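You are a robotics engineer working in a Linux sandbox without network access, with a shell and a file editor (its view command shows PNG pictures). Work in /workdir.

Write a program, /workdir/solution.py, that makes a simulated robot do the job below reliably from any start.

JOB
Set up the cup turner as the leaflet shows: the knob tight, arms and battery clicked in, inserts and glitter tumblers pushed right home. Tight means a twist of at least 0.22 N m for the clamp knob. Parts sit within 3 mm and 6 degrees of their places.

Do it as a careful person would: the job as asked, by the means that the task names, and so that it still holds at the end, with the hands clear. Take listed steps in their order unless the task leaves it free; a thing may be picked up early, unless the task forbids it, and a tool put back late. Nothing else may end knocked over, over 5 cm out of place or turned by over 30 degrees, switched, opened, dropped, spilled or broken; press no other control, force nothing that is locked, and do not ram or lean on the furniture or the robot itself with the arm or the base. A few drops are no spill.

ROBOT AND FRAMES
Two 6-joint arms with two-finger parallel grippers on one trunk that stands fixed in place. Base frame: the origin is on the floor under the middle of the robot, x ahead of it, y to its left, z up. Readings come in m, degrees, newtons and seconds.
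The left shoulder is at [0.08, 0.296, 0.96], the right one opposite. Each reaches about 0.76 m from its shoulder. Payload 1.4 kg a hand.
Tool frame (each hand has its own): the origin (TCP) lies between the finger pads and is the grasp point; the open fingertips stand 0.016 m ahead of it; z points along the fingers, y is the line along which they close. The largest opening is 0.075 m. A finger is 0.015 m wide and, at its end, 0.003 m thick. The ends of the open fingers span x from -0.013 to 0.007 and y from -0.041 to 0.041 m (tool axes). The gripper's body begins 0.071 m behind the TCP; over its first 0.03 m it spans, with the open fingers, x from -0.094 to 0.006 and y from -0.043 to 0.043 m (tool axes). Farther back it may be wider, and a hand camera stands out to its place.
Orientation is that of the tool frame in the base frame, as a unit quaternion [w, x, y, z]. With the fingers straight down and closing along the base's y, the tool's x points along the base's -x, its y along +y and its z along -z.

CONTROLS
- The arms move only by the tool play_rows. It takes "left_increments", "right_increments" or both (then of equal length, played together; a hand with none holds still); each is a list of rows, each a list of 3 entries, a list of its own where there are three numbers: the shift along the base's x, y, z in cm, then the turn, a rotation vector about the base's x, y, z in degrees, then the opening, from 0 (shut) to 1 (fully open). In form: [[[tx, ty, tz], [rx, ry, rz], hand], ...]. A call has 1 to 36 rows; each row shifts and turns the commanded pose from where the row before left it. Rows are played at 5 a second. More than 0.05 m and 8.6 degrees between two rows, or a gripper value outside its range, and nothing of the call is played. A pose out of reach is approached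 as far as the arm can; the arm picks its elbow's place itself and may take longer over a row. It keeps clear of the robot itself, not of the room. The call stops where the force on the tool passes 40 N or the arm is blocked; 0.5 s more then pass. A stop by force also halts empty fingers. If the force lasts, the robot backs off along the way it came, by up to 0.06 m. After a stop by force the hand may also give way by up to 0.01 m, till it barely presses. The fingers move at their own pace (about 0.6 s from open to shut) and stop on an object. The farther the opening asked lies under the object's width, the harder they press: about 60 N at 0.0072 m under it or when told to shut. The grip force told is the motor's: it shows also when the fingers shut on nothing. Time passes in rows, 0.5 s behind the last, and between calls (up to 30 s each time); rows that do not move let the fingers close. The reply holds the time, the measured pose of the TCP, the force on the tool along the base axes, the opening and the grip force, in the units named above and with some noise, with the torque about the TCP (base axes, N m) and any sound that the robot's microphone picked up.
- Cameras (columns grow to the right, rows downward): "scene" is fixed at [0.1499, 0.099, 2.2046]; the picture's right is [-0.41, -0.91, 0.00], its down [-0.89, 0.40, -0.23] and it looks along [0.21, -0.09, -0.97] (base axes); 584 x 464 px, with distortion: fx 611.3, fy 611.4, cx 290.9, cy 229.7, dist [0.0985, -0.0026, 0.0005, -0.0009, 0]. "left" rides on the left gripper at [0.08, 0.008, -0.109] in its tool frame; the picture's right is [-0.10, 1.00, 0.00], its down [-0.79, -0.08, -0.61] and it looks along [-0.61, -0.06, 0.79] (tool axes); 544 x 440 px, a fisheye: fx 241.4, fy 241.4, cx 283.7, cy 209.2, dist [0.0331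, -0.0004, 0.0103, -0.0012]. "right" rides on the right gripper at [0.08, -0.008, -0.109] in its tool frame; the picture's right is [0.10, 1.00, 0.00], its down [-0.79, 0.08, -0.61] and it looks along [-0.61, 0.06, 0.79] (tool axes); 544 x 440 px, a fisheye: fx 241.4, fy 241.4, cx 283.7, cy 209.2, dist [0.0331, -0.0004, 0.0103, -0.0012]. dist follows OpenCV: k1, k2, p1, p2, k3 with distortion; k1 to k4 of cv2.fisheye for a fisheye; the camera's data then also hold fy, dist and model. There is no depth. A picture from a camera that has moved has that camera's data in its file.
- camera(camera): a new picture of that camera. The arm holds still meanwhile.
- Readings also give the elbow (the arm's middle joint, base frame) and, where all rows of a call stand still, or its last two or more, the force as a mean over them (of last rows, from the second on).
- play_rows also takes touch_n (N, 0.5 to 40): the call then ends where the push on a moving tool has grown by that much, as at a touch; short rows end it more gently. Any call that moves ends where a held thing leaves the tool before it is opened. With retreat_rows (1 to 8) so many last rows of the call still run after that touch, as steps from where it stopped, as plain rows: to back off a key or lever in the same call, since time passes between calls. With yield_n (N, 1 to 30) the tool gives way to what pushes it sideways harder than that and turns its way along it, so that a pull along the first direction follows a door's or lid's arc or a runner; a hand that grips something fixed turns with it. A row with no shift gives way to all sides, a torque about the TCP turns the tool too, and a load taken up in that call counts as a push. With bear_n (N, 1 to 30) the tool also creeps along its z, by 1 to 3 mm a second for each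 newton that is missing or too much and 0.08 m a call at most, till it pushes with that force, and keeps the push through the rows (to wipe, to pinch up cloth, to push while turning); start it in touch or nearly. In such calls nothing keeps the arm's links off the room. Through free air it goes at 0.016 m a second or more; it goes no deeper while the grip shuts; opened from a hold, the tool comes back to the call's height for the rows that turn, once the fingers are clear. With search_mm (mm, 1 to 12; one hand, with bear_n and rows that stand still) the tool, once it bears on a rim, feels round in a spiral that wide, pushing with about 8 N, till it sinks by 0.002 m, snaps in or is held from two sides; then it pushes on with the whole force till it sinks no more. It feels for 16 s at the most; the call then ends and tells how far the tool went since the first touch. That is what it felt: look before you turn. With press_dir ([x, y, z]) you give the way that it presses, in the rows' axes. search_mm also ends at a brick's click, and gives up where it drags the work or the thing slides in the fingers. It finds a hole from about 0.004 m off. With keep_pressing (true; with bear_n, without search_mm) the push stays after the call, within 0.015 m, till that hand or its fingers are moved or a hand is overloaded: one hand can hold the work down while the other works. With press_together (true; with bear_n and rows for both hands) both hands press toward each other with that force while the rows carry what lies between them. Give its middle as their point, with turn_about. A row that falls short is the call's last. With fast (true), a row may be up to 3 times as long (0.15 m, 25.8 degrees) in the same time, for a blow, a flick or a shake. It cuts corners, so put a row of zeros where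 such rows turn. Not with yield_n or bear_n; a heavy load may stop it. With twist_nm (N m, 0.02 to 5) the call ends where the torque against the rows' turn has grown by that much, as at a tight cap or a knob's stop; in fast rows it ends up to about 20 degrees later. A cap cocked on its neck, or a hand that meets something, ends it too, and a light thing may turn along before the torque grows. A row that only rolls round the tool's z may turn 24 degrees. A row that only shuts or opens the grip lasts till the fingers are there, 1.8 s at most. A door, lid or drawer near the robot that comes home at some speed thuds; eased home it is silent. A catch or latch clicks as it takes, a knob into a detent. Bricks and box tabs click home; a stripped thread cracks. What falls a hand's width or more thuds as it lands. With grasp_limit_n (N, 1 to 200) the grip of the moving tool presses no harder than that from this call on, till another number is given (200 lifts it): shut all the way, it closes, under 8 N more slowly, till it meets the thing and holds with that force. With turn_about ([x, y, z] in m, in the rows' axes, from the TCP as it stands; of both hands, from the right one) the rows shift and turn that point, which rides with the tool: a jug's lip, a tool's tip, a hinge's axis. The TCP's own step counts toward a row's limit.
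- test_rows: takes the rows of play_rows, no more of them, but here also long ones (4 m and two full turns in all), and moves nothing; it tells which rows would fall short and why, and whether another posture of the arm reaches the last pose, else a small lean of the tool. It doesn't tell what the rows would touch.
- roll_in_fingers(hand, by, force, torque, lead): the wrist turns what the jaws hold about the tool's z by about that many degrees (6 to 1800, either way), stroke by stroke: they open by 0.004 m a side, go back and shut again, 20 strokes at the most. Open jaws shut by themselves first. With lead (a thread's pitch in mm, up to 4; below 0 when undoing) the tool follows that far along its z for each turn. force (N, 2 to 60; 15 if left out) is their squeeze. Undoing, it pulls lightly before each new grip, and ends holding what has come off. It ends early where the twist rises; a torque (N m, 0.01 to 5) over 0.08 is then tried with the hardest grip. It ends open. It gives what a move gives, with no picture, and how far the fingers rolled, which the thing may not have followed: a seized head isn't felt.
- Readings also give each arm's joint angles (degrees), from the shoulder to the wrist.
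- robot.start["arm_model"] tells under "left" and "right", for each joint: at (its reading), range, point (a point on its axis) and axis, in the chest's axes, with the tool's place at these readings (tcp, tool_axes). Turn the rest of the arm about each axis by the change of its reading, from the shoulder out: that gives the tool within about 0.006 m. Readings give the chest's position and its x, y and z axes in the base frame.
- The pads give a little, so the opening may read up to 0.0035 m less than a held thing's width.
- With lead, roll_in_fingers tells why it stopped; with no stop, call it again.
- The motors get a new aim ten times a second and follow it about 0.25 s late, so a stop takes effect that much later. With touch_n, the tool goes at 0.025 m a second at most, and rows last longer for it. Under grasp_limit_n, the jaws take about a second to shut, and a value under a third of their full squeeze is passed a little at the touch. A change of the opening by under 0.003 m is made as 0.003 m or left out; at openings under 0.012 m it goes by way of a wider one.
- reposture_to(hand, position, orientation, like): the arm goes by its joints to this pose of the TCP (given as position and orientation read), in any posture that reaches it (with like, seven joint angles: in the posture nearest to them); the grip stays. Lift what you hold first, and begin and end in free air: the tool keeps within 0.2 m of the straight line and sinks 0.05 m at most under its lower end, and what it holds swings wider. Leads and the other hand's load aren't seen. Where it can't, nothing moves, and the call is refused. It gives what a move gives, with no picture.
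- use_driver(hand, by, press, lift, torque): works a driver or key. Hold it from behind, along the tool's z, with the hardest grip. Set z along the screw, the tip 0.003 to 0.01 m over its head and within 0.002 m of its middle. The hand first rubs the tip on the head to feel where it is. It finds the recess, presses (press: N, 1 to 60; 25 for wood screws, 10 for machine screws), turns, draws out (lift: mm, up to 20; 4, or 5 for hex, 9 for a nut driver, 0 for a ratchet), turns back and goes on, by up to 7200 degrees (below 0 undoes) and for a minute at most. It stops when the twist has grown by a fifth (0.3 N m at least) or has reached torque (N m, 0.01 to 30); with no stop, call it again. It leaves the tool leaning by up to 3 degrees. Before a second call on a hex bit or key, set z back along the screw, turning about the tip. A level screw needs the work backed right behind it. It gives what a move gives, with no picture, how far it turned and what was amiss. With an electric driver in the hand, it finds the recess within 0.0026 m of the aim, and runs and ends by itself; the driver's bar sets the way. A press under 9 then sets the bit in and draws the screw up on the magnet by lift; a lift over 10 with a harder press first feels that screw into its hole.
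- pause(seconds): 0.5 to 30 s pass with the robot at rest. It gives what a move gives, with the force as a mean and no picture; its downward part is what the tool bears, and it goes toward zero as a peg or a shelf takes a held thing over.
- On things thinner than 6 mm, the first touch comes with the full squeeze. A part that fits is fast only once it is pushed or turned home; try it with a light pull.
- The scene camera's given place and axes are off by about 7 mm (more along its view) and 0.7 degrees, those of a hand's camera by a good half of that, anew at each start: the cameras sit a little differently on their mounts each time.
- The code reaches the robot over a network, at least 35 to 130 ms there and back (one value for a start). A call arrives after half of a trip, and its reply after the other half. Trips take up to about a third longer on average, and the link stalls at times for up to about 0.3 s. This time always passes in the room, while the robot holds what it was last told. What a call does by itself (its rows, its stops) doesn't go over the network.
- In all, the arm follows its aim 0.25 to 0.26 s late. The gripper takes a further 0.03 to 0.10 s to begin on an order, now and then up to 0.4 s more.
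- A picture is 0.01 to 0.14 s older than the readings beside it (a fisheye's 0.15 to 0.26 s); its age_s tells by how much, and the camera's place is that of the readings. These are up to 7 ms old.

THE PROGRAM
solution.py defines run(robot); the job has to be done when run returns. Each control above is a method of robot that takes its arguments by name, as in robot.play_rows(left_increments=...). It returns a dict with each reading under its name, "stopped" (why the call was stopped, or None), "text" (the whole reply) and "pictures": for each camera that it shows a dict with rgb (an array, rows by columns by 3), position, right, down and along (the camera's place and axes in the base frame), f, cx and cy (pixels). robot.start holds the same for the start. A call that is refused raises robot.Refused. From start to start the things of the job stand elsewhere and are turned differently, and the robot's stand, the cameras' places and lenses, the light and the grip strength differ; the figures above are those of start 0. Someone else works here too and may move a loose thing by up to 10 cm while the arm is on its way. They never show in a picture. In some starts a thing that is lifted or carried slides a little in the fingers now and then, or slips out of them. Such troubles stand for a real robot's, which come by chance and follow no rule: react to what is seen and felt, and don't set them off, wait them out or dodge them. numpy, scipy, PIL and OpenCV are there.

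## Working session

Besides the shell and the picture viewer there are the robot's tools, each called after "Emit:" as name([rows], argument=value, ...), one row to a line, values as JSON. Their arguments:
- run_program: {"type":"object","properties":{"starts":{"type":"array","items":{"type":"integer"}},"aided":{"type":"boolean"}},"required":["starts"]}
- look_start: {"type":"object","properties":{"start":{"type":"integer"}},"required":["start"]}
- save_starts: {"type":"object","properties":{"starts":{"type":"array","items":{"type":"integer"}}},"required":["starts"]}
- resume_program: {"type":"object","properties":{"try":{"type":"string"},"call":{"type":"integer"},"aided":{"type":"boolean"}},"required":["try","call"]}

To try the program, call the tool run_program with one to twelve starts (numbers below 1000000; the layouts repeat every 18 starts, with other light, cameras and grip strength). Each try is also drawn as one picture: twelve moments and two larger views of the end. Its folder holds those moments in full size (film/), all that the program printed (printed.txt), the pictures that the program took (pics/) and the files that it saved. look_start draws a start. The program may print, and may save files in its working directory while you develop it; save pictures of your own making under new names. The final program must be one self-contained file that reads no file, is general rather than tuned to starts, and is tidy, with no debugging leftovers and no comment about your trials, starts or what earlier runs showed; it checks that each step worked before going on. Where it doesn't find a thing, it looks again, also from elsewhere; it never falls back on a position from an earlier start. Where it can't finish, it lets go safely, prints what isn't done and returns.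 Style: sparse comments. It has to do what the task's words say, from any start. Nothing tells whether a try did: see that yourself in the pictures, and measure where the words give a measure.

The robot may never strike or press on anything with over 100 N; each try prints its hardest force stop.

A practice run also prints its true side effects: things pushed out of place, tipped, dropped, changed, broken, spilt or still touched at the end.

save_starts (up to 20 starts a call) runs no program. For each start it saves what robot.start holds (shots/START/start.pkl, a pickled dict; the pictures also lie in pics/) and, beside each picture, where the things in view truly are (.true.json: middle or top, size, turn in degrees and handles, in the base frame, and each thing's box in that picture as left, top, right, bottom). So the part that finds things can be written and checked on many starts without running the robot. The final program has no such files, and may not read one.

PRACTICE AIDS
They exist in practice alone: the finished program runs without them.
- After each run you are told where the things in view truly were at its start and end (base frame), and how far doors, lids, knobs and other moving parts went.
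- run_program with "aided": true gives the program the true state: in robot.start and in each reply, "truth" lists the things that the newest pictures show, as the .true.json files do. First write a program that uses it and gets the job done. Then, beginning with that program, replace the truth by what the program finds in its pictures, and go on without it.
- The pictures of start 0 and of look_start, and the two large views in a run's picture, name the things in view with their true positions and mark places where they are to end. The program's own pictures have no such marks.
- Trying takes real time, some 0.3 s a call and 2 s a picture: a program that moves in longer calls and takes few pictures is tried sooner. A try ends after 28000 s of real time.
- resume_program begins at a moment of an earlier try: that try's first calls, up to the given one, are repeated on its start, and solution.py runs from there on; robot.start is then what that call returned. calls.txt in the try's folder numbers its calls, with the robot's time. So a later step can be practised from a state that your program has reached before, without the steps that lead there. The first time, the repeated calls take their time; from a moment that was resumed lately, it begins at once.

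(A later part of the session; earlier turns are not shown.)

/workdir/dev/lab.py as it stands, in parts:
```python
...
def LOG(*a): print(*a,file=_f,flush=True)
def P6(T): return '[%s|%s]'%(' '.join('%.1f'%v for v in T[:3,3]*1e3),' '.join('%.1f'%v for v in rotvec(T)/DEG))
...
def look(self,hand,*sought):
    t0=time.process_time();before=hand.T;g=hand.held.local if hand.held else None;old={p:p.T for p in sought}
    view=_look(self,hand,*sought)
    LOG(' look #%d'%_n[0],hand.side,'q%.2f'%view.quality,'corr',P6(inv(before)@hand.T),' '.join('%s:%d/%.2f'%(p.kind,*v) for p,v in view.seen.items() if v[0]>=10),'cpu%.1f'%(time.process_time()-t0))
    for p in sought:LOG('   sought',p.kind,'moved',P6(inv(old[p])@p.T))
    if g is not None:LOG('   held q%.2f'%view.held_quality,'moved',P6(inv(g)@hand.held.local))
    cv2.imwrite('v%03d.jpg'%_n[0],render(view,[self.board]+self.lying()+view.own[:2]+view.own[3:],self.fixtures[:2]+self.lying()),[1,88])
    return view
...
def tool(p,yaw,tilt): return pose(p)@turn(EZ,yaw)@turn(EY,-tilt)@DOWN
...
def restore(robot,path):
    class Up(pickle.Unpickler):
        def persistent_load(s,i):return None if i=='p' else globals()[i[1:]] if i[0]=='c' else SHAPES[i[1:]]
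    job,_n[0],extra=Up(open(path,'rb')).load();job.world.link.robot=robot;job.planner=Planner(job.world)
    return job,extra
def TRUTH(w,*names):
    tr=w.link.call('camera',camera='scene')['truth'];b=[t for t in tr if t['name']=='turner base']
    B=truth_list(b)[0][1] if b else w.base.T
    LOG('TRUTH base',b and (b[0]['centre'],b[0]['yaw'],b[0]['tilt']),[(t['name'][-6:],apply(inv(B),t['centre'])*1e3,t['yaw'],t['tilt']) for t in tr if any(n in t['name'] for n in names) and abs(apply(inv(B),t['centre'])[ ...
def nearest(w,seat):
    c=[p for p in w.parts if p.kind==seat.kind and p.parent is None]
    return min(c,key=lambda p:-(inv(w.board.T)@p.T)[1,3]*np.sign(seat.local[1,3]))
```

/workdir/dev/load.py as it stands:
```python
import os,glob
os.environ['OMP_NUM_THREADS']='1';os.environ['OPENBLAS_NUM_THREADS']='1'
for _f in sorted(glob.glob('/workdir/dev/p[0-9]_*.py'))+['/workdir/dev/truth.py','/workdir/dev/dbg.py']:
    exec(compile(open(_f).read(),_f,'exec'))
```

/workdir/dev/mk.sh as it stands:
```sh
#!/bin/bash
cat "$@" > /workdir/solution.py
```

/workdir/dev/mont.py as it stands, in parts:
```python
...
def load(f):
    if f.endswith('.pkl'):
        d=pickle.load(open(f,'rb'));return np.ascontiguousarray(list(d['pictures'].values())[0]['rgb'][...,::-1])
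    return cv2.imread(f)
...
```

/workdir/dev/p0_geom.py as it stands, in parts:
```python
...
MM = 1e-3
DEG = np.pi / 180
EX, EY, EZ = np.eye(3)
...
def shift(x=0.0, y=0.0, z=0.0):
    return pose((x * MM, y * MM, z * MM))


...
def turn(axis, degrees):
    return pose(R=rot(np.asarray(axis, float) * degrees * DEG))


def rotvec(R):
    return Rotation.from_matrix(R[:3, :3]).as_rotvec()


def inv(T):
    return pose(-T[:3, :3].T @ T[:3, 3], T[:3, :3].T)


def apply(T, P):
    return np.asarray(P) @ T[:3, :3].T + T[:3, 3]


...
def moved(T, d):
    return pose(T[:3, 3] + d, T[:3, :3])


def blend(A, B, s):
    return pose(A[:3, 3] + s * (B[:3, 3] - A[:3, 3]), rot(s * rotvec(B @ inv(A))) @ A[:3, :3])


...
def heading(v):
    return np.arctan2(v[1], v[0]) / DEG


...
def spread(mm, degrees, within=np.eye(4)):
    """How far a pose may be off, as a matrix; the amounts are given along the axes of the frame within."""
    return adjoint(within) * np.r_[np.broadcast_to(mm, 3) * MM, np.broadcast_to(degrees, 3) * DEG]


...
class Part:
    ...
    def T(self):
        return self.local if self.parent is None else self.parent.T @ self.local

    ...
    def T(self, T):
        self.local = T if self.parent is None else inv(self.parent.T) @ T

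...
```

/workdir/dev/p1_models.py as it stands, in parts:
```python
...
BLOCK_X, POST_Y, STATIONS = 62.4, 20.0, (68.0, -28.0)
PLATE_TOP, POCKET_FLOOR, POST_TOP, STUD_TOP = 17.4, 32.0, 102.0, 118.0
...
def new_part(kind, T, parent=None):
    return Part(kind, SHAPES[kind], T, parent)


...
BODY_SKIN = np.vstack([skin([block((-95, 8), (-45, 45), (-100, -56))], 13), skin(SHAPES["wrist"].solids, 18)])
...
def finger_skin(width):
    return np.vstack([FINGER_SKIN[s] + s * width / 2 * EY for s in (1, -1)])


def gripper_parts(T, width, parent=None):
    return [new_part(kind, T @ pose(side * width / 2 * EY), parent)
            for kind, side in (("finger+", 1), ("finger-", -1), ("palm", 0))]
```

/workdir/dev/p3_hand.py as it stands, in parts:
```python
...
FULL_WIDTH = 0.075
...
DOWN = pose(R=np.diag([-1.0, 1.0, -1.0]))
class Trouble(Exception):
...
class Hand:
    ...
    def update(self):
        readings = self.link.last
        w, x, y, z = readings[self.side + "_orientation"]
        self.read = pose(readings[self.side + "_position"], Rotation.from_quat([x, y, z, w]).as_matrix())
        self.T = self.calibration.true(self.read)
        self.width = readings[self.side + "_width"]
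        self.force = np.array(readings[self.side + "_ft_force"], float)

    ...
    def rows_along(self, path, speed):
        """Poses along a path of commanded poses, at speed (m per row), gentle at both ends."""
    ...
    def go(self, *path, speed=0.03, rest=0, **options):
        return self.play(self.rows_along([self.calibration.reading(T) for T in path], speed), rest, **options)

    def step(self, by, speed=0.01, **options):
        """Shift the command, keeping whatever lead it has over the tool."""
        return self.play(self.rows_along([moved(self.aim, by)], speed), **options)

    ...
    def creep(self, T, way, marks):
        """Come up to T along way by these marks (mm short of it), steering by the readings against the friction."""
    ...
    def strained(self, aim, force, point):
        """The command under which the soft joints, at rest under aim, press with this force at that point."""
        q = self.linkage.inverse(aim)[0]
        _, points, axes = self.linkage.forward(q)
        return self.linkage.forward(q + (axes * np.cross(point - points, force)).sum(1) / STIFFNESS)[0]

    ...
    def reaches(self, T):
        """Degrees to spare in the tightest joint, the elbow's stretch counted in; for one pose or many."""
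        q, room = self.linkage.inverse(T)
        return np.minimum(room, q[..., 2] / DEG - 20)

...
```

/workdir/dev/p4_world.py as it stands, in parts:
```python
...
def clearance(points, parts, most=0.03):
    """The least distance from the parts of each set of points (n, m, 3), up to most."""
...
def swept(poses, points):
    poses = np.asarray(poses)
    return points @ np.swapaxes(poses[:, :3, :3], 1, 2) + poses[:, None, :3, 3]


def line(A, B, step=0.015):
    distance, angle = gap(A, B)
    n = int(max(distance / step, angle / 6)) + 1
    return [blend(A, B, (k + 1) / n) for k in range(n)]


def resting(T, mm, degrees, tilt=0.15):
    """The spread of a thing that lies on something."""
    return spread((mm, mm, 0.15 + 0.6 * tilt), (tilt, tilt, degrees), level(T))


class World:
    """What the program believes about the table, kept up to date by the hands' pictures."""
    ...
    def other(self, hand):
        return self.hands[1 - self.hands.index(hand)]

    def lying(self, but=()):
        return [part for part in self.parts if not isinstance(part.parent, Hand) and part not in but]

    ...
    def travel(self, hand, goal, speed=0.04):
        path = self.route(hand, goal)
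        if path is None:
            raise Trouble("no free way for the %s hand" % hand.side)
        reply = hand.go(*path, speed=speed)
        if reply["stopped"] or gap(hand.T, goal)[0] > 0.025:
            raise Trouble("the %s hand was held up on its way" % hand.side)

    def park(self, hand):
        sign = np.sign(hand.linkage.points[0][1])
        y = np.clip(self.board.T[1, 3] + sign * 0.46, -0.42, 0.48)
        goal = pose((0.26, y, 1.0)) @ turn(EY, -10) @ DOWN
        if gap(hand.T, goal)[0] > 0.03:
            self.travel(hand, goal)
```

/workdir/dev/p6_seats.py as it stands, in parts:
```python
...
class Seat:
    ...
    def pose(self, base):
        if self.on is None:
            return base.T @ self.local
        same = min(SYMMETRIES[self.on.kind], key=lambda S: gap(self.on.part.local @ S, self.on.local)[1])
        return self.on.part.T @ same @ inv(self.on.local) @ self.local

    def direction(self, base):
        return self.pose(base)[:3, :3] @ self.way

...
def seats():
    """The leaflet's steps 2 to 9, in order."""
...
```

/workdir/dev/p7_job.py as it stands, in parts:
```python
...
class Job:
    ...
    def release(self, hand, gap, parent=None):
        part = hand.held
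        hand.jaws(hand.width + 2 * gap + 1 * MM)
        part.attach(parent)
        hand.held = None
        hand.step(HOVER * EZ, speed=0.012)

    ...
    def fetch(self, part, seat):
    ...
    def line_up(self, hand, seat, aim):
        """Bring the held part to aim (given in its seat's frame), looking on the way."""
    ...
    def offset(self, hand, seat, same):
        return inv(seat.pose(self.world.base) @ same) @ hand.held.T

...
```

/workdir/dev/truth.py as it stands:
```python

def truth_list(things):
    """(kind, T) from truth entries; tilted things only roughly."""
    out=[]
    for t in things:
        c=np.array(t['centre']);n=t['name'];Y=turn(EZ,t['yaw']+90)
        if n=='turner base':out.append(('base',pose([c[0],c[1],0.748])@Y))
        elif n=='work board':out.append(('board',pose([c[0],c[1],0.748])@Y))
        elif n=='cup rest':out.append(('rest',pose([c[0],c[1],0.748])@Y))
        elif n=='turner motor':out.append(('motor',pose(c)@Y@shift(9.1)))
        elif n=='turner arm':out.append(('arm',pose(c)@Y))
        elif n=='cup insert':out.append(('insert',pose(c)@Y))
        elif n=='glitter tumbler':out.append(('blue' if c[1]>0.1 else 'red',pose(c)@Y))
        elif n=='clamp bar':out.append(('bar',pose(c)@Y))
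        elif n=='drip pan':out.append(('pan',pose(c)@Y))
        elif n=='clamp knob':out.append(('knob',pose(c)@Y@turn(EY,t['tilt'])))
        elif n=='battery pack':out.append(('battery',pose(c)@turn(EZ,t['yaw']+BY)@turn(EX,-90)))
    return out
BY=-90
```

```bash
cd /workdir; python3 dev/show.py runs/021_start15 0 999 0 | cut -c1-170
```

```text
MOVE arm 5.4809087212515895 [('left', (0.024), ((0.008), (0.008)))]
HOLD (62.4, -45, 104) 8 3.965607776033757 0.03730232056853973 45.0
HOLDING [1.1 -3.2 -1.1|0.9 0.3 -1.2] [-1.5 -1.2 18.5]
OFF [-19.4 -0.2 -0.0|-0.1 -0.3 -0.5]  < #263 F [-4. 2.9 0. ] w23.2 g57
soft 0.003615709473783773
OFF [-16.8 -0.7 0.1|-0.1 -0.3 -0.2] force -0.0 held [ 0.3 -0.5 -0.1]  < #264 F [-4. 2.4 -0.1] w23.2 g57
OFF [-15.1 0.3 0.2|0.1 -0.2 -0.2] force 0.2 held [ 0.3 -0.5 -0.1]  < #265 F [-3.1 1.7 -0.8] w23.2 g57
OFF [-13.3 -0.2 0.0|0.2 -0.3 -0.1] force 0.4 held [-0.8 -1.1 -0.9]  < #266 F [-3.9 1.1 -0.5] w23.2 g57
OFF [-10.1 0.2 0.0|0.2 -0.3 -0.1] force 0.2 held [-1.1 -0.5 -1.1]  < #267 F [-3.7 1.5 -0.3] w23.2 g58
TRUTH base ([0.433, 0.046, 0.807], -88.0, 0) [('er arm', ([-24.7, 66.9, 72. ]), -88.0, 91)]
OFF [-7.6 0.4 -0.1|-0.0 -0.3 -0.1] force 0.2 held [-0.3 -0.3 -0.1]  < #269 F [-6.3 3.1 -0.2] w23.2 g57
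OFF [-4.4 0.2 -0.7|-0.0 -0.5 -0.1] force 0.0 held [-0.2 -0.3 -0. ]  < #270 F [-3.8 0.9 0.3] w23.2 g57
OFF [-1.5 0.1 -0.7|-0.0 -0.5 -0.1] force -0.1 held [-0.2 -0.3 -0. ]  < #271 F [-7.9 1.9 2.5] w23.2 g57
OFF [-1.2 0.2 0.0|0.2 0.5 -0.0] force 0.5 held [-0.2 -0.3 -0.1]  < #272 F [-5.5 0.8 2. ] w23.2 g57
TRUTH base ([0.433, 0.046, 0.807], -88.0, 0) [('er arm', ([-15.7, 66.6, 72. ]), -88.0, 90)]
OFF [-0.8 0.7 0.4|0.1 0.3 -0.2] force 1.8 held [-3.1 -0.9 -0.9]  < #274 F [-0.1 -2.3 1.8] w23.2 g57
OFF [-0.4 0.7 0.2|0.2 0.1 -0.1] force 3.1 held [-5. 0.6 -1.3]  < #275 F [-3. -1.1 1.8] w23.2 g57
OFF [-0.2 0.6 0.3|0.1 0.1 -0.1] force 4.4 held [-5.1 0.5 -1.3]  < #276 F [-8.2 1.2 1.2] w23.2 g57
OFF [0.1 0.7 0.6|-0.1 -0.1 -0.1] force 5.7 held [-5.5 0.6 -1.1]  < #277 F [-8.9 1. 0.8] w23.2 g57
TRUTH base ([0.433, 0.046, 0.807], -88.0, 0) [('er arm', ([-15.7, 67.6, 72. ]), -88.0, 90)]
OFF [0.7 0.7 0.5|0.2 0.1 -0.0] force 6.9 held [-5.8 0.7 -1.5]  < #279 F [-9.7 2.1 1.8] w23.2 g57
OFF [1.2 0.8 0.5|0.1 -0.2 0.1] force 8.1 held [-8.2 1.7 -1.7]  < #280 F [-5.4 -3. 3.6] w23.2 g57
OFF [1.7 1.0 0.7|0.0 0.1 0.1] force 9.4 held [-8.4 2.2 -1.6]  < #281 F [-8.3 -2.8 3.8] w23.2 g57
OFF [2.1 1.0 0.7|0.2 0.3 -0.0] force 10.6 held [-8.5 2.2 -1.7]  < #282 F [-12.8 0.7 4.9] w23.2 g57
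TRUTH base ([0.434, 0.046, 0.807], -89.0, 0) [('er arm', ([-17.8, 67.3, 72. ]), -88.0, 90)]
OFF [2.6 1.1 1.1|0.3 0.3 0.0] force 11.9 held [-8.9 2.3 -1.9]  < #284 F [-22.1 3.6 4.5] w23.2 g56
OFF [2.9 1.2 1.4|0.1 0.2 0.1] force 13.2 held [-9.3 2.3 -1.9]  < #285 F [-12.8 -1.2 2.9] w23.2 g57
OFF [3.3 1.1 1.7|0.1 0.3 0.2] force 14.4 held [-9.7 2.5 -2.1]  < #286 F [-15. -0.8 1.9] w23.2 g57
OFF [3.9 1.1 1.8|0.1 0.2 0.2] force 15.7 held [-9.6 2.9 -2.5]  < #287 F [-12.8 -0.5 4.7] w23.2 g57
TRUTH base ([0.434, 0.046, 0.807], -89.0, 0) [('er arm', ([-16.8, 67.3, 72. ]), -89.0, 89)]
 #289 t454 play l 3 [459.3 114.7 828.7] F [-15.2 0.8 2.8] w23.2 g57 {'heard': 'snap'}
OFF [6.3 1.8 1.5|0.2 -0.3 -0.1] force 16.4 held [-10.4 3.2 -1.7]
OFF [6.7 2.1 1.3|0.4 -0.1 -0.2] force 17.0 held [-10.4 3.3 -1.8]  < #290 F [-25.5 6.1 3.1] w23.2 g57
OFF [9.8 3.0 2.0|0.6 -0.0 -0.8] force 17.5 held [-10.7 3.5 -1.9]  < #291 F [-20.4 3.9 1.4] w23.2 g57
OFF [11.6 3.5 1.6|0.8 0.1 -1.1] force 17.7 held [-10.7 3.6 -2. ]  < #292 F [-26.3 6.7 2.3] w23.2 g57
TRUTH base ([0.438, 0.049, 0.807], -91.0, 0) [('er arm', ([-16.2, 66.7, 72. ]), -91.0, 90)]
OFF [14.8 4.6 1.9|1.2 0.0 -1.7] force 17.5 held [-10.7 4.2 -2.1]  < #294 F [-21.4 6.4 2.4] w23.2 g58
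OFF [16.9 5.2 1.7|1.4 0.0 -2.0] force 17.6 held [-10.4 4. -2.1]  < #295 F [-24.6 6.9 3.1] w23.2 g57
OFF [19.9 6.7 2.0|1.5 0.0 -3.0] force 17.5 held [-10.2 4.2 -2.1]  < #296 F [-25.8 9.9 1.1] w23.5 g57
OFF [23.0 7.1 1.9|1.7 -0.0 -3.5] force 17.3 held [-10. 4.2 -2.1]  < #297 F [-22.7 8.5 3.2] w23.5 g57
TRUTH base ([0.445, 0.053, 0.807], -94.0, 0) [('er arm', ([-14.7, 67.1, 72. ]), -94.0, 90)]
TRUTH base ([0.445, 0.053, 0.807], -94.0, 0) [('er arm', ([-14.7, 67.1, 72. ]), -94.0, 90)]
 #300 t463 play l 10 [471. 116.7 827. ] F [ 0.6 -1.5 4.4] w23.5 g58 {'heard': 'pop'}
OFF [18.1 4.8 0.6|1.4 0.9 -1.8]
PART [0.4 75.7 72.5|0.5 0.1 -6.5]
TRUTH base ([0.446, 0.053, 0.807], -95.0, 0) [('er arm', ([-19. , 67.6, 70. ]), -95.0, 93)]
PART [1.0 75.7 72.0|0.4 -0.3 -6.6]
MOVE insert 5.423000310209474 [('left', (0.05), ((0.008), (0.008)))]
HOLD (62.4, -45, 104) 17 3.649484818044974 0.030530330265557792 29.999999999999993
HOLDING [2.0 -1.0 -1.6|0.9 0.5 -0.3] [ 0.2 0.1 20. ]
OFF [-54.0 0.9 -2.5|0.1 0.1 0.0]  < #339 F [-2.8 1.5 -0.3] w49.0 g57
soft 0.004238608399347389
OFF [-53.4 1.0 -2.7|0.2 1.1 -0.2] force 1.0 held [ 0.2 -0.1 0.1]  < #340 F [-6. 3. -0.5] w49.0 g57
OFF [-52.3 0.1 -1.5|-0.2 0.4 -0.2] force 1.9 held [-0.1 0. -0. ]  < #341 F [ 2.1 -1.3 -1.6] w49.0 g57
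OFF [-51.8 0.3 -2.5|-0.2 0.5 -0.2] force 3.0 held [-0.8 -0.1 -0.2]  < #342 F [-1. 0.1 -0.4] w49.0 g57
OFF [-51.2 0.6 -2.3|-0.1 0.7 -0.3] force 4.0 held [-1.1 1. -0.3]  < #343 F [-7.6 2. 0.4] w49.0 g58
TRUTH base ([0.446, 0.053, 0.807], -95.0, 0) [('insert', ([-95.2, 79. , 68. ]), -98.0, 91)]
OFF [-50.8 0.5 -2.5|-0.2 0.8 -0.1] force 5.1 held [-1.7 0.3 -0.7]  < #345 F [ 0.2 -2.2 -0.8] w49.0 g57
OFF [-50.7 0.2 -2.5|-0.1 0.7 -0.3] force 6.3 held [-1.9 1.5 -0.3]  < #346 F [-5.5 -1. 0.5] w49.0 g56
OFF [-50.4 0.4 -2.3|-0.0 0.6 -0.2] force 7.4 held [-3.2 1.2 -1.4]  < #347 F [-9.3 1.1 -0.9] w49.0 g56
OFF [-49.9 0.4 -1.8|-0.2 0.8 -0.0] force 8.4 held [-3.5 1.3 -1.6]  < #348 F [-10.8 3.6 -2.1] w49.0 g58
TRUTH base ([0.446, 0.053, 0.807], -95.0, 0) [('insert', ([-95.2, 79. , 67. ]), -98.0, 90)]
OFF [-49.7 0.4 -2.8|-0.1 0.5 -0.2] force 9.6 held [-3.7 1.4 -1.4]  < #350 F [-6. -0.1 1.5] w49.0 g56
OFF [-49.2 0.4 -2.6|-0.4 0.5 -0.2] force 10.7 held [-4. 1.7 -1.6]  < #351 F [-10.3 2.3 -0.6] w49.0 g57
OFF [-48.4 -0.3 -2.4|-0.3 0.4 -0.3] force 11.7 held [-4.3 1.9 -1.6]  < #352 F [-13.5 3.4 0.7] w49.0 g56
OFF [-47.9 -0.3 -1.3|-0.2 0.5 -0.4] force 12.7 held [-4.5 2. -1.5]  < #353 F [-4.9 -2.8 -0.8] w49.0 g57
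TRUTH base ([0.446, 0.053, 0.807], -95.0, 0) [('insert', ([-95.1, 77. , 67. ]), -99.0, 90)]
 #355 t533 play l 3 [357.7 139.2 822.7] F [-10.1 -0.3 1.1] w49.0 g57 {'heard': 'snap'}
OFF [-46.8 0.2 -2.1|-0.2 0.4 -0.3] force 13.6 held [-4.7 1.8 -1.8]
OFF [-45.9 1.0 -1.2|0.0 0.6 -0.4] force 14.6 held [-5.3 2.1 -1.8]  < #356 F [-16.9 4.2 -1.2] w49.0 g57
OFF [-45.6 1.0 -1.4|-0.0 0.4 -0.6] force 15.7 held [-5.5 2.4 -1.8]  < #357 F [-14.4 3.2 0.9] w49.0 g57
OFF [-44.8 1.2 -1.5|-0.1 0.2 -0.4] force 16.7 held [-7.3 2.1 -1.8]  < #358 F [-10.6 -1.6 2.5] w49.0 g57
TRUTH base ([0.447, 0.053, 0.807], -95.0, 0) [('insert', ([-93.3, 79.2, 67. ]), -99.0, 92)]
OFF [-10.7 3.8 7.2|1.0 -7.6 1.6] force 10.0 held [-54.4 -19.2 -24.8]  < #360 F [-4.8 3.1 -4.8] w49.0 g57
OFF [9.6 9.0 3.4|2.0 -4.0 1.6] force 6.3 held [-46.5 -24.3 -26. ]  < #361 F [-9.3 6. -1.5] w49.0 g57
OFF [10.9 10.9 0.5|2.7 0.9 0.8] force 7.1 held [-38.2 -24.2 -26.1]  < #362 F [-13.8 5.7 1.6] w49.0 g56
OFF [11.5 10.3 0.7|2.7 0.5 0.7] force 8.1 held [-40.2 -24.9 -26.8]  < #363 F [-14.5 7.8 1.5] w49.0 g57
TRUTH base ([0.481, 0.058, 0.807], -107.0, 0) [('insert', ([-82.2, 63.7, 71. ]), -97.0, 92)]
OFF [19.9 9.6 1.8|2.3 -1.3 0.3] force 7.4 held [-44.2 -25. -27. ]  < #365 F [-3.6 3. -2.3] w49.0 g57
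OFF [23.9 10.0 1.1|2.5 0.5 0.0] force 7.6 held [-41.2 -25.3 -26.2]  < #366 F [-15. 7.6 0.1] w49.0 g57
TRUTH base ([0.491, 0.055, 0.807], -109.0, 1) [('insert', ([-83.2, 63.4, 72. ]), -97.0, 91)]
OFF [22.3 10.1 0.6|2.2 0.5 -0.5]  < #368 F [2.7 2. 3.2] w49.0 g57
PART [-5.8 87.0 72.1|1.5 -1.1 -4.9]
TRUTH base ([0.491, 0.055, 0.807], -109.0, 1) [('insert', ([-83.2, 66.5, 69. ]), -104.0, 97)]
PART [-6.5 87.8 73.0|1.5 -1.2 -5.2]
MOVE red 5.605691165515709 [('right', (0.05620000000000001), ((0.008), (0.008)))]
HOLD (62.4, -45, 104) 0 inf -0.011946098480596745 14.999999999999996
```

```bash
cd /workdir
cat > dev/p65_push.py <<'EOF'

# ---------------------------------------------------------------- pushing

TIPS = 0.008
TIP_SKIN = np.vstack([finger_skin(TIPS), BODY_SKIN])


def pointing(point, yaw, tilt, roll=0):
    """The tool's pose with its fingertips at that point."""
    return pose(point) @ turn(EZ, yaw) @ turn(EY, -tilt) @ DOWN @ turn(EZ, roll) @ shift(z=-16)


def touching(T, way):
    """T set back so that the foremost corner of the fingers lies where their middle tip was."""
    corners = apply(T, TIP_SKIN[TIP_SKIN[:, 2] > 0.015])
    return moved(T, -way * ((corners - apply(T, (0, 0, 0.016))) @ way).max())


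class Push:
    """A straight push from where the hand is. The command is bent so that the force doesn't tilt the soft wrist."""

    def __init__(self, hand, way, point):
        self.hand, self.way, self.point = hand, way, point
        self.rest, self.origin = hand.aim, hand.T[:3, 3]
        self.give = (hand.strained(hand.aim, way, point) - hand.aim)[:3, 3] @ way
        self.depth, self.force, self.going = 0.0, 0.0, 1.0

    def aim(self, depth, force, also=0):
        at = self.way * depth
        return self.hand.strained(moved(self.rest, at), self.way * force + also, self.point + at)

    def play(self, depth, force, brace=None, speed=0.004):
        beside = brace and (brace.hand, brace.aim(brace.depth, brace.force, -0.4 * force * self.way))
        reply = self.hand.play(self.hand.rows_along([self.aim(depth, force)], speed), beside=beside)
        if reply["stopped"]:
            raise Trouble("a push was stopped: " + reply["stopped"])
        return reply

    def advance(self, step, brace=None):
        """Go a step further, or push the harder by what it falls short."""
        reply = self.play(self.depth + self.going * step, self.force + (1 - self.going) * step / self.give, brace)
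        gained = (self.hand.T[:3, 3] - self.origin) @ self.way - self.depth
        self.depth += gained
        self.force += (step - gained) / self.give
        self.going = float(np.clip(gained / step, 0, 1))
        return reply

    def ease(self, brace=None, back=0.0):
        self.play(self.depth - back, 0, brace, 0.008)
        self.force = 0.0


def plan_press(world, part, tail, run):
    """Poses for one hand to push on a part's tail and for the other to hold the clamp bar down, near that line."""
    base, way = world.base.T, world.base.T[:3, 0]
    obstacles = world.fixtures + world.lying()
    shank = TIP_SKIN[TIP_SKIN[:, 2] < 0.008]
    station = apply(inv(base), tail)[1] / MM
    spots = [(BLOCK_X + 4, POST_Y + s * y, POCKET_FLOOR + 72) for s in (1, -1) for y in (32, 48, 64)]
    best = (np.inf,)
    for pusher in world.hands:
        helper = world.other(pusher)
        holds = [(touching(pointing(apply(base, np.array(p) * MM), yaw, tilt, roll), -EZ), abs(p[1] - station) / 40 + tilt / 40)
                 for p in spots for yaw in range(-90, 91, 15) for tilt in (0, 15, 30, 45) for roll in (-30, 0, 30)]
        H, hold_cost = map(np.array, zip(*holds))
        room = np.minimum(helper.reaches(H), helper.reaches(H + pose(0.02 * EZ) - np.eye(4)))
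        H, hold_cost = H[room > 10], (hold_cost + 10 / np.maximum(room, 1))[room > 10]
        if not len(H):
            continue
        hold_cost[clearance(swept(H, shank), obstacles) < 4 * MM] = np.inf
        pushes = [(touching(pointing(tail, heading(way) + yaw, tilt, roll), way), abs(yaw) / 60 + abs(tilt - 50) / 20 + abs(roll) / 60)
                  for yaw in range(-60, 61, 15) for tilt in (45, 52, 60) for roll in (-30, 0, 30)]
        P, push_cost = map(np.array, zip(*pushes))
        stroke = [P + pose(way * s) - np.eye(4) for s in (-0.012, run + 0.004)]
        room = np.minimum(*map(pusher.reaches, stroke))
        push_cost += np.where(room > 12, 10 / np.maximum(room, 1), np.inf)
        push_cost[clearance(swept(P, shank), [part]) < 0.5 * MM] = np.inf
        for poses in stroke:
            push_cost[clearance(swept(poses, TIP_SKIN), [p for p in obstacles if p.kind not in AXLE or
                                                        abs(p.local[1, 3] / MM - station) > 20 or p.parent is None]) < 5 * MM] = np.inf
        for k in np.argsort(push_cost)[:6]:
            bulk = [p for poses in stroke for p in gripper_parts(poses[k], TIPS) + [new_part("wrist", poses[k])]]
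            apart = clearance(swept(H, TIP_SKIN), bulk, 0.05)
            cost = push_cost[k] + np.where(apart > 0.022, hold_cost - 20 * apart, np.inf)
            if cost.min() < best[0]:
                best = cost.min(), pusher, P[k], H[cost.argmin()]
    if not np.isfinite(best[0]):
        raise Trouble("no way to push the %s home" % part.kind)
    return best[1:]


AXLE = ("arm", "insert", "red", "blue")
EOF
cat > tmp/e12.py <<'EOF'

def brace_on(w,helper,T,force=24):
    helper.opening=TIPS/FULL_WIDTH;w.travel(helper,moved(T,0.02*EZ));helper.creep(T,-EZ,(15,10,6))
    b=Push(helper,-EZ,apply(helper.T,(0,0,0.016)))
    b.play(0.007,0);
    for f in(8,force):
        b.depth=(helper.T[:3,3]-b.origin)@b.way;b.force=f;b.play(b.depth,f)
    LOG('HOLDING',P6(inv(T)@helper.T),helper.force)
    return b

def run(robot):
    job,x=restore(robot,'/workdir/runs/013_start15/ck_210.pkl');w=job.world;L,R=w.hands;base=w.base;_n[0]=232
    w.link.last=robot.start;L.update();L.aim=L.read;L.opening=1.0
    w.travel(L,tool((0.40,0.1,0.92),0,20));base.slack=resting(base.T,2,2);w.look(L,base)
    for seat,name in zip(job.seats[6::2],('turner arm','insert','tumbler')):
        part=nearest(w,seat)
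        move=job.fetch(part,seat);h=move.hand
        same=inv(seat.pose(base))@move.place.T;same[:3,3]=0
        way=seat.direction(base)
        job.line_up(h,seat,pose(-(seat.engaged+0.002)*EX)@same);LOG('OFF',P6(job.offset(h,seat,same)))
        p=Push(h,way,part.T[:3,3])
        while p.force<4 and p.depth<seat.engaged+0.01:
            p.advance(0.003 if p.depth<0.012 else 0.006);LOG('OFF',P6(job.offset(h,seat,same)),'force %.1f'%p.force)
        TRUTH(w,name);p.ease(back=0.001)
        job.release(h,move.gaps[1],base);seat.part=part;part.slack=spread((3,1,1),1.5);w.look(h,base,part)
        LOG('PART',P6(part.local));TRUTH(w,name)
        left=max(seat.local[0,3]-part.local[0,3],0)
        tail=apply(part.T,(part.shape.corners[:,0].min(),0,0))+(0.014*EZ if seat.kind=='insert' else 0)
        pusher,P,H=plan_press(w,part,tail,left);helper=w.other(pusher)
        LOG('PRESS',pusher.side,describe(P),describe(H),apply(inv(base.T),H[:3,3])*1e3)
        w.park(h);b=brace_on(w,helper,H)
        pusher.opening=TIPS/FULL_WIDTH;w.travel(pusher,moved(P,-0.016*way));w.look(pusher,base,part)
        tail2=apply(part.T,(part.shape.corners[:,0].min(),0,0))+(0.014*EZ if seat.kind=='insert' else 0);P=moved(P,tail2-tail)
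        pusher.creep(P,way,(11,7,4));p=Push(pusher,way,apply(pusher.T,(0,0,0.016)));o0=helper.T
        for k in range(50):
            r=p.advance(0.005,b);LOG('OFF',(pusher.T-P)[:3,3]*1e3,'force %.1f'%p.force,'held',(helper.T-o0)[:3,3]*1e3)
            if k%4==3:TRUTH(w,name)
            if p.force>21 or p.depth>left+0.02:break
        TRUTH(w,name);p.ease(b,0.012);b.ease();helper.step(0.04*EZ);pusher.step(0.03*EZ-0.01*way)
        part.local=pose((seat.local[0,3],*part.local[1:3,3]),part.local[:3,:3]);part.slack=spread((3,1,1),1.5);base.slack=resting(base.T,3,2)
        w.look(pusher,base,part);LOG('PART',P6(part.local));TRUTH(w,name);w.park(helper)
def describe(T):
    z=T[:3,2];return 't%d/y%d'%(np.degrees(np.arccos(-z[2])),heading(-T[:3,0]))
EOF
git init -q . 2>/dev/null; mv dev/p65_push.py dev/p6b_push.py; mv dev/p6_seats.py dev/p6a_seats.py; sed -i 's/p\[0-9\]_\*/p[0-9]*/' dev/load.py; rm -rf .git; dev/mk.sh dev/p[0-7]*.py dev/truth.py dev/lab.py tmp/e12.py; ls dev
```

```text
bundle.py
dbg.py
dims.py
kin.py
lab.py
load.py
mk.sh
mont.py
p0_geom.py
p1_models.py
p2_view.py
p3_hand.py
p4_world.py
p5_grasp.py
p6a_seats.py
p6b_push.py
p7_job.py
show.py
truth.py
xlib.py
```

Emit:
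resume_program(try="013_start15", call=232, aided=true)

```text
start 15: the program crashed; ended at 450 s after 48 calls; force stops 0; side effects: turner bar is still touched; picture: runs/022_start15/film.png
truly, at the start (base frame, m): turner base middle [0.433, 0.044, 0.807], turned -89.0 degrees; turner motor middle [0.494, 0.231, 0.779], turned -89.0 degrees; drip pan middle [0.434, 0.434, 0.756], turned -51.0 degrees; cup insert middle [0.325, 0.32, 0.778], turned -89.0 degrees; glitter tumbler middle [0.45, -0.233, 0.783], turned -89.0 degrees; turner motor middle [0.487, -0.123, 0.779], turned 1.0 degrees; drip pan middle [0.39, -0.374, 0.756], turned 3.0 degrees; cup insert middle [0.339, -0.236, 0.778], turned -89.0 degrees; glitter tumbler middle [0.436, 0.322, 0.783], turned -89.0 degrees; clamp bar middle [0.287, 0.086, 0.753], turned -89.0 degrees; turner arm middle [0.341, 0.214, 0.76], turned -89.0 degrees; turner arm middle [0.35, -0.13, 0.76], turned -89.0 degrees; clamp knob middle [0.311, -0.071, 0.758], turned 97.0 degrees; battery pack middle [0.245, -0.147, 0.761], turned -179.0 degrees; work board middle [0.418, 0.044, 0.744], turned -89.0 degrees; cup rest middle [0.405, -0.234, 0.753], turned -89.0 degrees
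truly, at the end (base frame, m): turner base middle [0.433, 0.046, 0.807], turned -88.0 degrees; turner motor middle [0.485, 0.115, 0.811], turned -88.0 degrees; drip pan middle [0.434, 0.434, 0.756], turned -51.0 degrees; cup insert middle [0.325, 0.32, 0.778], turned -89.0 degrees; glitter tumbler middle [0.45, -0.233, 0.783], turned -89.0 degrees; turner motor middle [0.487, 0.019, 0.811], turned -88.0 degrees; drip pan middle [0.39, -0.374, 0.756], turned 3.0 degrees; cup insert middle [0.339, -0.236, 0.778], turned -89.0 degrees; glitter tumbler middle [0.436, 0.322, 0.783], turned -89.0 degrees; clamp bar middle [0.495, 0.067, 0.847], turned -89.0 degrees; turner arm middle [0.414, 0.113, 0.818], turned -88.0 degrees; turner arm middle [0.35, -0.13, 0.76], turned -89.0 degrees; clamp knob middle [0.495, 0.067, 0.862], turned 78.0 degrees; work board middle [0.418, 0.044, 0.744], turned -89.0 degrees; cup rest middle [0.391, 0.321, 0.753], turned -89.0 degrees; turner leaflet middle [0.758, 0.024, 0.873], turned -84.0 degrees
Traceback (most recent call last):
  File "solution.py", line 1523, in run
    pusher.opening=TIPS/FULL_WIDTH;w.travel(pusher,moved(P,-0.016*way));w.look(pusher,base,part)
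                                   ~~~~~~~~^^^^^^^^^^^^^^^^^^^^^^^^^^^^
  File "solution.py", line 1000, in travel
    raise Trouble("the %s hand was held up on its way" % hand.side)
<run_path>.Trouble: the right hand was held up on its way
```

```bash
cd /workdir; python3 dev/show.py runs/022_start15 0 999 0 | cut -c1-150
```

```text
MOVE arm 5.480898738011509 [('left', (0.024), ((0.008), (0.008)))]
OFF [-19.3 0.2 0.6|-0.1 -0.0 0.1]  < #256 F [-2.8 1.5 -0.2] w23.2 g57
OFF [-16.5 0.6 0.7|-0.1 0.1 0.1] force 0.0  < #257 F [-3.8 1. 0.5] w23.2 g57
OFF [-14.3 0.2 0.6|0.1 0.4 0.2] force 0.3  < #258 F [-3.2 2. -0.9] w23.2 g57
OFF [-12.0 0.2 0.7|-0.1 0.1 0.1] force 0.5  < #259 F [ 0. -1.9 -1. ] w23.2 g57
OFF [-10.1 0.5 0.8|-0.1 0.4 0.1] force 0.8  < #260 F [-6.1 2.8 -2.7] w23.2 g57
OFF [-8.8 0.2 0.8|-0.0 0.2 0.2] force 1.2  < #261 F [-3.3 1.2 -1.3] w23.2 g57
OFF [-6.4 0.1 0.3|-0.2 -0.4 0.1] force 1.4  < #262 F [-2. 0. -4.1] w23.2 g57
OFF [-2.3 0.5 0.4|-0.2 -0.2 0.0] force 1.9  < #263 F [-5.3 2.3 -0.8] w23.2 g57
OFF [-0.4 1.1 0.4|-0.2 0.8 -0.1] force 3.0  < #264 F [-7.3 0.5 2.1] w23.2 g57
OFF [-0.1 1.1 0.4|0.2 0.6 -0.1] force 4.6  < #265 F [-4.3 -0.8 4.8] w23.2 g57
TRUTH base ([0.433, 0.046, 0.807], -88.0, 0) [('er arm', ([-15.7, 67.6, 72. ]), -88.0, 89)]
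PART [-19.1 68.1 72.2|-0.2 -0.8 -0.1]
TRUTH base ([0.433, 0.046, 0.807], -88.0, 0) [('er arm', ([-16.7, 67.6, 70. ]), -88.0, 93)]
PRESS right t52/y1 t14/y-75 [ 63.5 71. 121.7]
HOLDING [2.0 -2.3 1.7|0.5 0.2 -0.3] [ 1.1 -0.5 21.1]
 #280 t450 play r 24 [ 369.7 45.7 1062.6] F [-2.8 -6.4 -4.6] w7.8 g0 {'right hand out of reach, approached as far as the arm can': 'row 16 (row 16: th
```

```bash
cd /workdir; grep -A1 '#280' runs/022_start15/log.txt | cut -c1-900; grep -B12 HOLDING runs/022_start15/log.txt | cut -c1-140
```

```text
  #280 t450 play r 24  [ 369.7   45.7 1062.6] F [-2.8 -6.4 -4.6] M [0.02, -0.03, 0.04] w7.8 g0  {'right hand out of reach, approached as far as the arm can': 'row 16 (row 16: the arm would meet the other arm; short by 0.013 m and 1.0 degrees)'}
   sought arm moved [-1.3 -0.6 -0.5|0.2 -1.2 -0.2]
PART [-19.1 68.1 72.2|-0.2 -0.8 -0.1]
TRUTH base ([0.433, 0.046, 0.807], -88.0, 0) [('er arm', array([-16.7,  67.6,  70. ]), -88.0, 93)]
PRESS right t52/y1 t14/y-75 [ 63.5  71.  121.7]
  #272 t435 play l 13  [258.  477.9 996.3] F [-1.3 -2.9 -3.3] M [0.1, -0.04, 0.07] w40.3 g0  
  #273 t439 play l 14  [493.2 114.5 886.8] F [-5.9  3.6 -1.3] M [-0.05, -0.03, -0.01] w8.4 g0  
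  #274 t440 play l 1  [492.8 116.7 881.4] F [ 3.9 -2.2  0.6] M [0.01, 0.03, 0.03] w8.4 g0  
  #275 t441 play l 1  [492.3 117.1 879. ] F [ 5.4 -2.8  0.2] M [-0.04, 0.09, 0.03] w8.4 g0  
  #276 t441 play l 1  [493.  117.  875.9] F [ 2.  -1.5  0.9] M [-0.01, 0.08, -0.02] w8.4 g0  
  #277 t443 play l 3  [493.5 117.2 869.5] F [ 0.4 -0.7  2.8] M [-0.06, 0.02, -0.03] w8.4 g0  
  #278 t444 play l 4  [493.  117.2 868.7] F [ 1.5 -2.2  7.1] M [-0.03, 0.03, 0.0] w8.4 g0  
  #279 t446 play l 7  [490.6 117.4 865.4] F [ 1.1 -0.5 21.1] M [0.0, 0.0, -0.01] w8.1 g0  
HOLDING [2.0 -2.3 1.7|0.5 0.2 -0.3] [ 1.1 -0.5 21.1]
```

View /workdir/runs/022_start15/film.png

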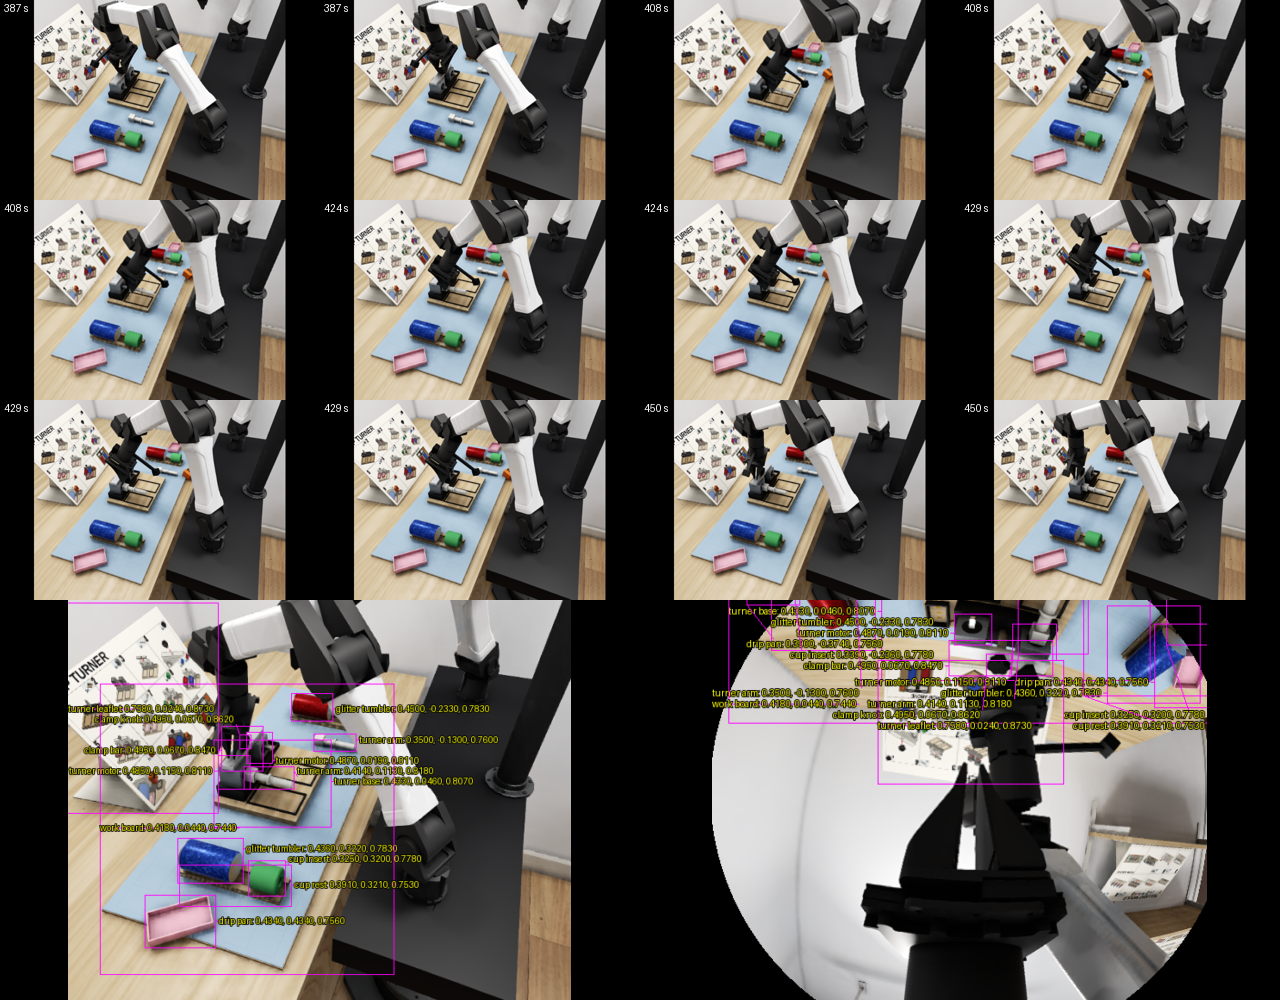

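```bash
cd /workdir; cat > tmp/e13.py <<'EOF'

def rows_to(A,path):
    out=[]
    for B in path:
        out.append([((B-A)[:3,3]*100).tolist(),(rotvec(B@inv(A))/DEG).tolist(),0.15]);A=B
    return out
def run(robot):
    w=World(robot);rng=np.random.default_rng(int(abs(w.hands[0].T[1,3])*1e4));D=[]
    for h,sg in zip(w.hands,(1,-1)):h.opening=0.15;h.go(pose((0.26,0.42*sg,1.0))@turn(EY,-10)@DOWN)
    def rand(h,lo,hi,tilts):
        while True:
            p=rng.uniform(lo,hi);d=heading(p-h.linkage.points[0])
            T=pointing(p,d+rng.uniform(-50,50),rng.uniform(*tilts),rng.uniform(-60,60))
            if (h.reaches(np.array(line(h.aim,T,0.03)))>3).all():return T
    for k in range(150):
        a,b=w.hands[::(1,-1)[k%2]]
        A=rand(a,(0.35,-0.1,0.8),(0.55,0.15,0.9),(0,50));B=rand(b,(0.25,-0.1,0.78),(0.5,0.15,1.0),(0,60))
        pa=[blend(a.aim,A,s) for s in np.linspace(0,1,7)[1:]]+[A]*28;pb=[b.aim]*6+[blend(b.aim,B,s) for s in np.linspace(0,1,29)[1:]]
        r=robot.test_rows(**{a.side+'_increments':rows_to(a.aim,pa),b.side+'_increments':rows_to(b.aim,pb)})
        D.append(('pair',a.side,pa,pb,r['text']))
        if k<6:LOG({k:v for k,v in r.items() if k!='truth'})
    for k in range(200):
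        a=w.hands[k%2];sg=(1,-1)[k%2]
        lo,hi=sorted((-0.35*sg,0.55*sg));A=rand(a,(0.1,lo,0.75),(0.33,hi,0.9),(0,65))
        pa=[blend(a.aim,A,s) for s in np.linspace(0,1,35)[1:]]
        r=robot.test_rows(**{a.side+'_increments':rows_to(a.aim,pa)});D.append(('one',a.side,pa,None,r['text']))
    pickle.dump((D,{k:v for k,v in robot.start.items() if k!='truth'}),open('D.pkl','wb'))
EOF
dev/mk.sh dev/p[0-7]*.py dev/truth.py dev/lab.py tmp/e13.py
```

```text
(no output)
```

Emit:
run_program(starts=[15], aided=true)

```text
start 15: the program ran to its end; ended at 40 s after 352 calls; force stops 0; side effects: none; picture: runs/023_start15/film.png
truly, at the start (base frame, m): turner base middle [0.433, 0.044, 0.807], turned -89.0 degrees; turner motor middle [0.494, 0.231, 0.779], turned -89.0 degrees; drip pan middle [0.434, 0.434, 0.756], turned -51.0 degrees; cup insert middle [0.325, 0.32, 0.778], turned -89.0 degrees; glitter tumbler middle [0.45, -0.233, 0.783], turned -89.0 degrees; turner motor middle [0.487, -0.123, 0.779], turned 1.0 degrees; drip pan middle [0.39, -0.374, 0.756], turned 3.0 degrees; cup insert middle [0.339, -0.236, 0.778], turned -89.0 degrees; glitter tumbler middle [0.436, 0.322, 0.783], turned -89.0 degrees; clamp bar middle [0.287, 0.086, 0.753], turned -89.0 degrees; turner arm middle [0.341, 0.214, 0.76], turned -89.0 degrees; turner arm middle [0.35, -0.13, 0.76], turned -89.0 degrees; clamp knob middle [0.311, -0.071, 0.758], turned 97.0 degrees; battery pack middle [0.245, -0.147, 0.761], turned -179.0 degrees; work board middle [0.418, 0.044, 0.744], turned -89.0 degrees; cup rest middle [0.405, -0.234, 0.753], turned -89.0 degrees
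truly, at the end (base frame, m): turner base middle [0.433, 0.044, 0.807], turned -89.0 degrees; turner motor middle [0.494, 0.231, 0.779], turned -89.0 degrees; drip pan middle [0.434, 0.434, 0.756], turned -51.0 degrees; cup insert middle [0.325, 0.32, 0.778], turned -89.0 degrees; glitter tumbler middle [0.45, -0.233, 0.783], turned -89.0 degrees; turner motor middle [0.487, -0.123, 0.779], turned 1.0 degrees; drip pan middle [0.39, -0.374, 0.756], turned 3.0 degrees; cup insert middle [0.339, -0.236, 0.778], turned -89.0 degrees; glitter tumbler middle [0.436, 0.322, 0.783], turned -89.0 degrees; clamp bar middle [0.287, 0.086, 0.753], turned -89.0 degrees; turner arm middle [0.341, 0.214, 0.76], turned -89.0 degrees; turner arm middle [0.35, -0.13, 0.76], turned -89.0 degrees; clamp knob middle [0.311, -0.071, 0.758], turned 97.0 degrees; battery pack middle [0.245, -0.147, 0.761], turned -179.0 degrees; cup rest middle [0.391, 0.321, 0.753], turned -89.0 degrees; cup rest middle [0.405, -0.234, 0.753], turned -89.0 degrees
```

```bash
cd /workdir; cut -c1-700 runs/023_start15/log.txt | head -8; python3 -c "
import pickle,collections,re
D,s=pickle.load(open('runs/023_start15/D.pkl','rb'))
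c=collections.Counter((d[0],re.sub(r'[\d.]+','N',d[4])[:230]) for d in D)
for k,v in c.most_common(14):print(v,k)"
```

```text
  #1 t3 play l 11  [ 262.6  422.2 1001.9] F [-3.4 -2.1 -3.7] M [0.07, -0.02, 0.04] w10.9 g0  
  #2 t6 play r 13  [ 261.2 -421.2 1002.6] F [ 3.6 -2.2  2.3] M [-0.03, 0.05, 0.0] w11.2 g0  
{'stopped': None, 'text': 'every row is in reach', 'every row is in reach': '', 'pictures': {}}
{'stopped': None, 'text': 'left hand would fall short: row 22, 23, 24, 25, 26, 27, 28, 29, 30, 31, 32, 33, 34 (row 22: the arm would meet the other arm; short by 0.006 m and 1.0 degrees; another posture of the arm reaches the last pose)', 'left hand would fall short': 'row 22, 23, 24, 25, 26, 27, 28, 29, 30, 31, 32, 33, 34 (row 22: the arm would meet the other arm; short by 0.006 m and 1.0 degrees; another posture of the arm reaches the last pose)', 'pictures': {}}
{'stopped': None, 'text': 'every row is in reach', 'every row is in reach': '', 'pictures': {}}
{'stopped': None, 'text': 'left hand would fall short: row 23, 24, 25, 26, 27, 28, 29, 30, 31, 32, 33, 34 (row 23: the arm would meet the other arm; short by 0.012 m and 2.0 degrees; another posture of the arm reaches the last pose)', 'left hand would fall short': 'row 23, 24, 25, 26, 27, 28, 29, 30, 31, 32, 33, 34 (row 23: the arm would meet the other arm; short by 0.012 m and 2.0 degrees; another posture of the arm reaches the last pose)', 'pictures': {}}
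{'stopped': None, 'text': 'every row is in reach', 'every row is in reach': '', 'pictures': {}}
{'stopped': None, 'text': 'left hand would fall short: row 34 (row 34: the arm would meet the other arm; short by 0.006 m and 1.0 degrees; another posture of the arm reaches the last pose)', 'left hand would fall short': 'row 34 (row 34: the arm would meet the other arm; short by 0.006 m and 1.0 degrees; another posture of the arm reaches the last pose)', 'pictures': {}}
117 ('one', 'every row is in reach')
66 ('pair', 'every row is in reach')
7 ('pair', 'left hand would fall short: row N, N, N, N, N, N, N, N, N, N, N, N (row N: the arm would meet the other arm; short by N m and N degrees; another posture of the arm reaches the last pose)')
6 ('pair', 'right hand would fall short: row N (row N: the arm would meet the other arm; short by N m and N degrees; another posture of the arm reaches the last pose)')
6 ('pair', 'right hand would fall short: row N, N, N (row N: the arm would meet the other arm; short by N m and N degrees; another posture of the arm reaches the last pose)')
5 ('pair', 'left hand would fall short: row N, N, N, N (row N: the arm would meet the other arm; short by N m and N degrees; another posture of the arm reaches the last pose)')
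5 ('pair', 'left hand would fall short: row N, N (row N: the arm would meet the other arm; short by N m and N degrees; another posture of the arm reaches the last pose)')
4 ('pair', 'left hand would fall short: row N (row N: the arm would meet the other arm; short by N m and N degrees; another posture of the arm reaches the last pose)')
4 ('pair', 'right hand would fall short: row N, N (row N: the arm would meet the other arm; short by N m and N degrees; another posture of the arm reaches the last pose)')
4 ('pair', 'left hand would fall short: row N, N, N, N, N (row N: the arm would meet the other arm; short by N m and N degrees; another posture of the arm reaches the last pose)')
4 ('one', "right hand would fall short: row N, N, N, N, N, N, N, N, N (row N: the arm would meet the robot's body; short by N m and N degrees; no clear posture reaches the last pose from here)")
3 ('pair', 'right hand would fall short: row N, N, N, N, N, N, N, N, N, N, N, N (row N: the arm would meet the other arm; short by N m and N degrees; another posture of the arm reaches the last pose)')
3 ('pair', 'left hand would fall short: row N, N, N, N, N, N, N, N (row N: the arm would meet the other arm; short by N m and N degrees; another posture of the arm reaches the last pose)')
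3 ('pair', 'right hand would fall short: row N, N, N, N, N, N, N (row N: the arm would meet the other arm; short by N m and N degrees; another posture of the arm reaches the last pose)')
```

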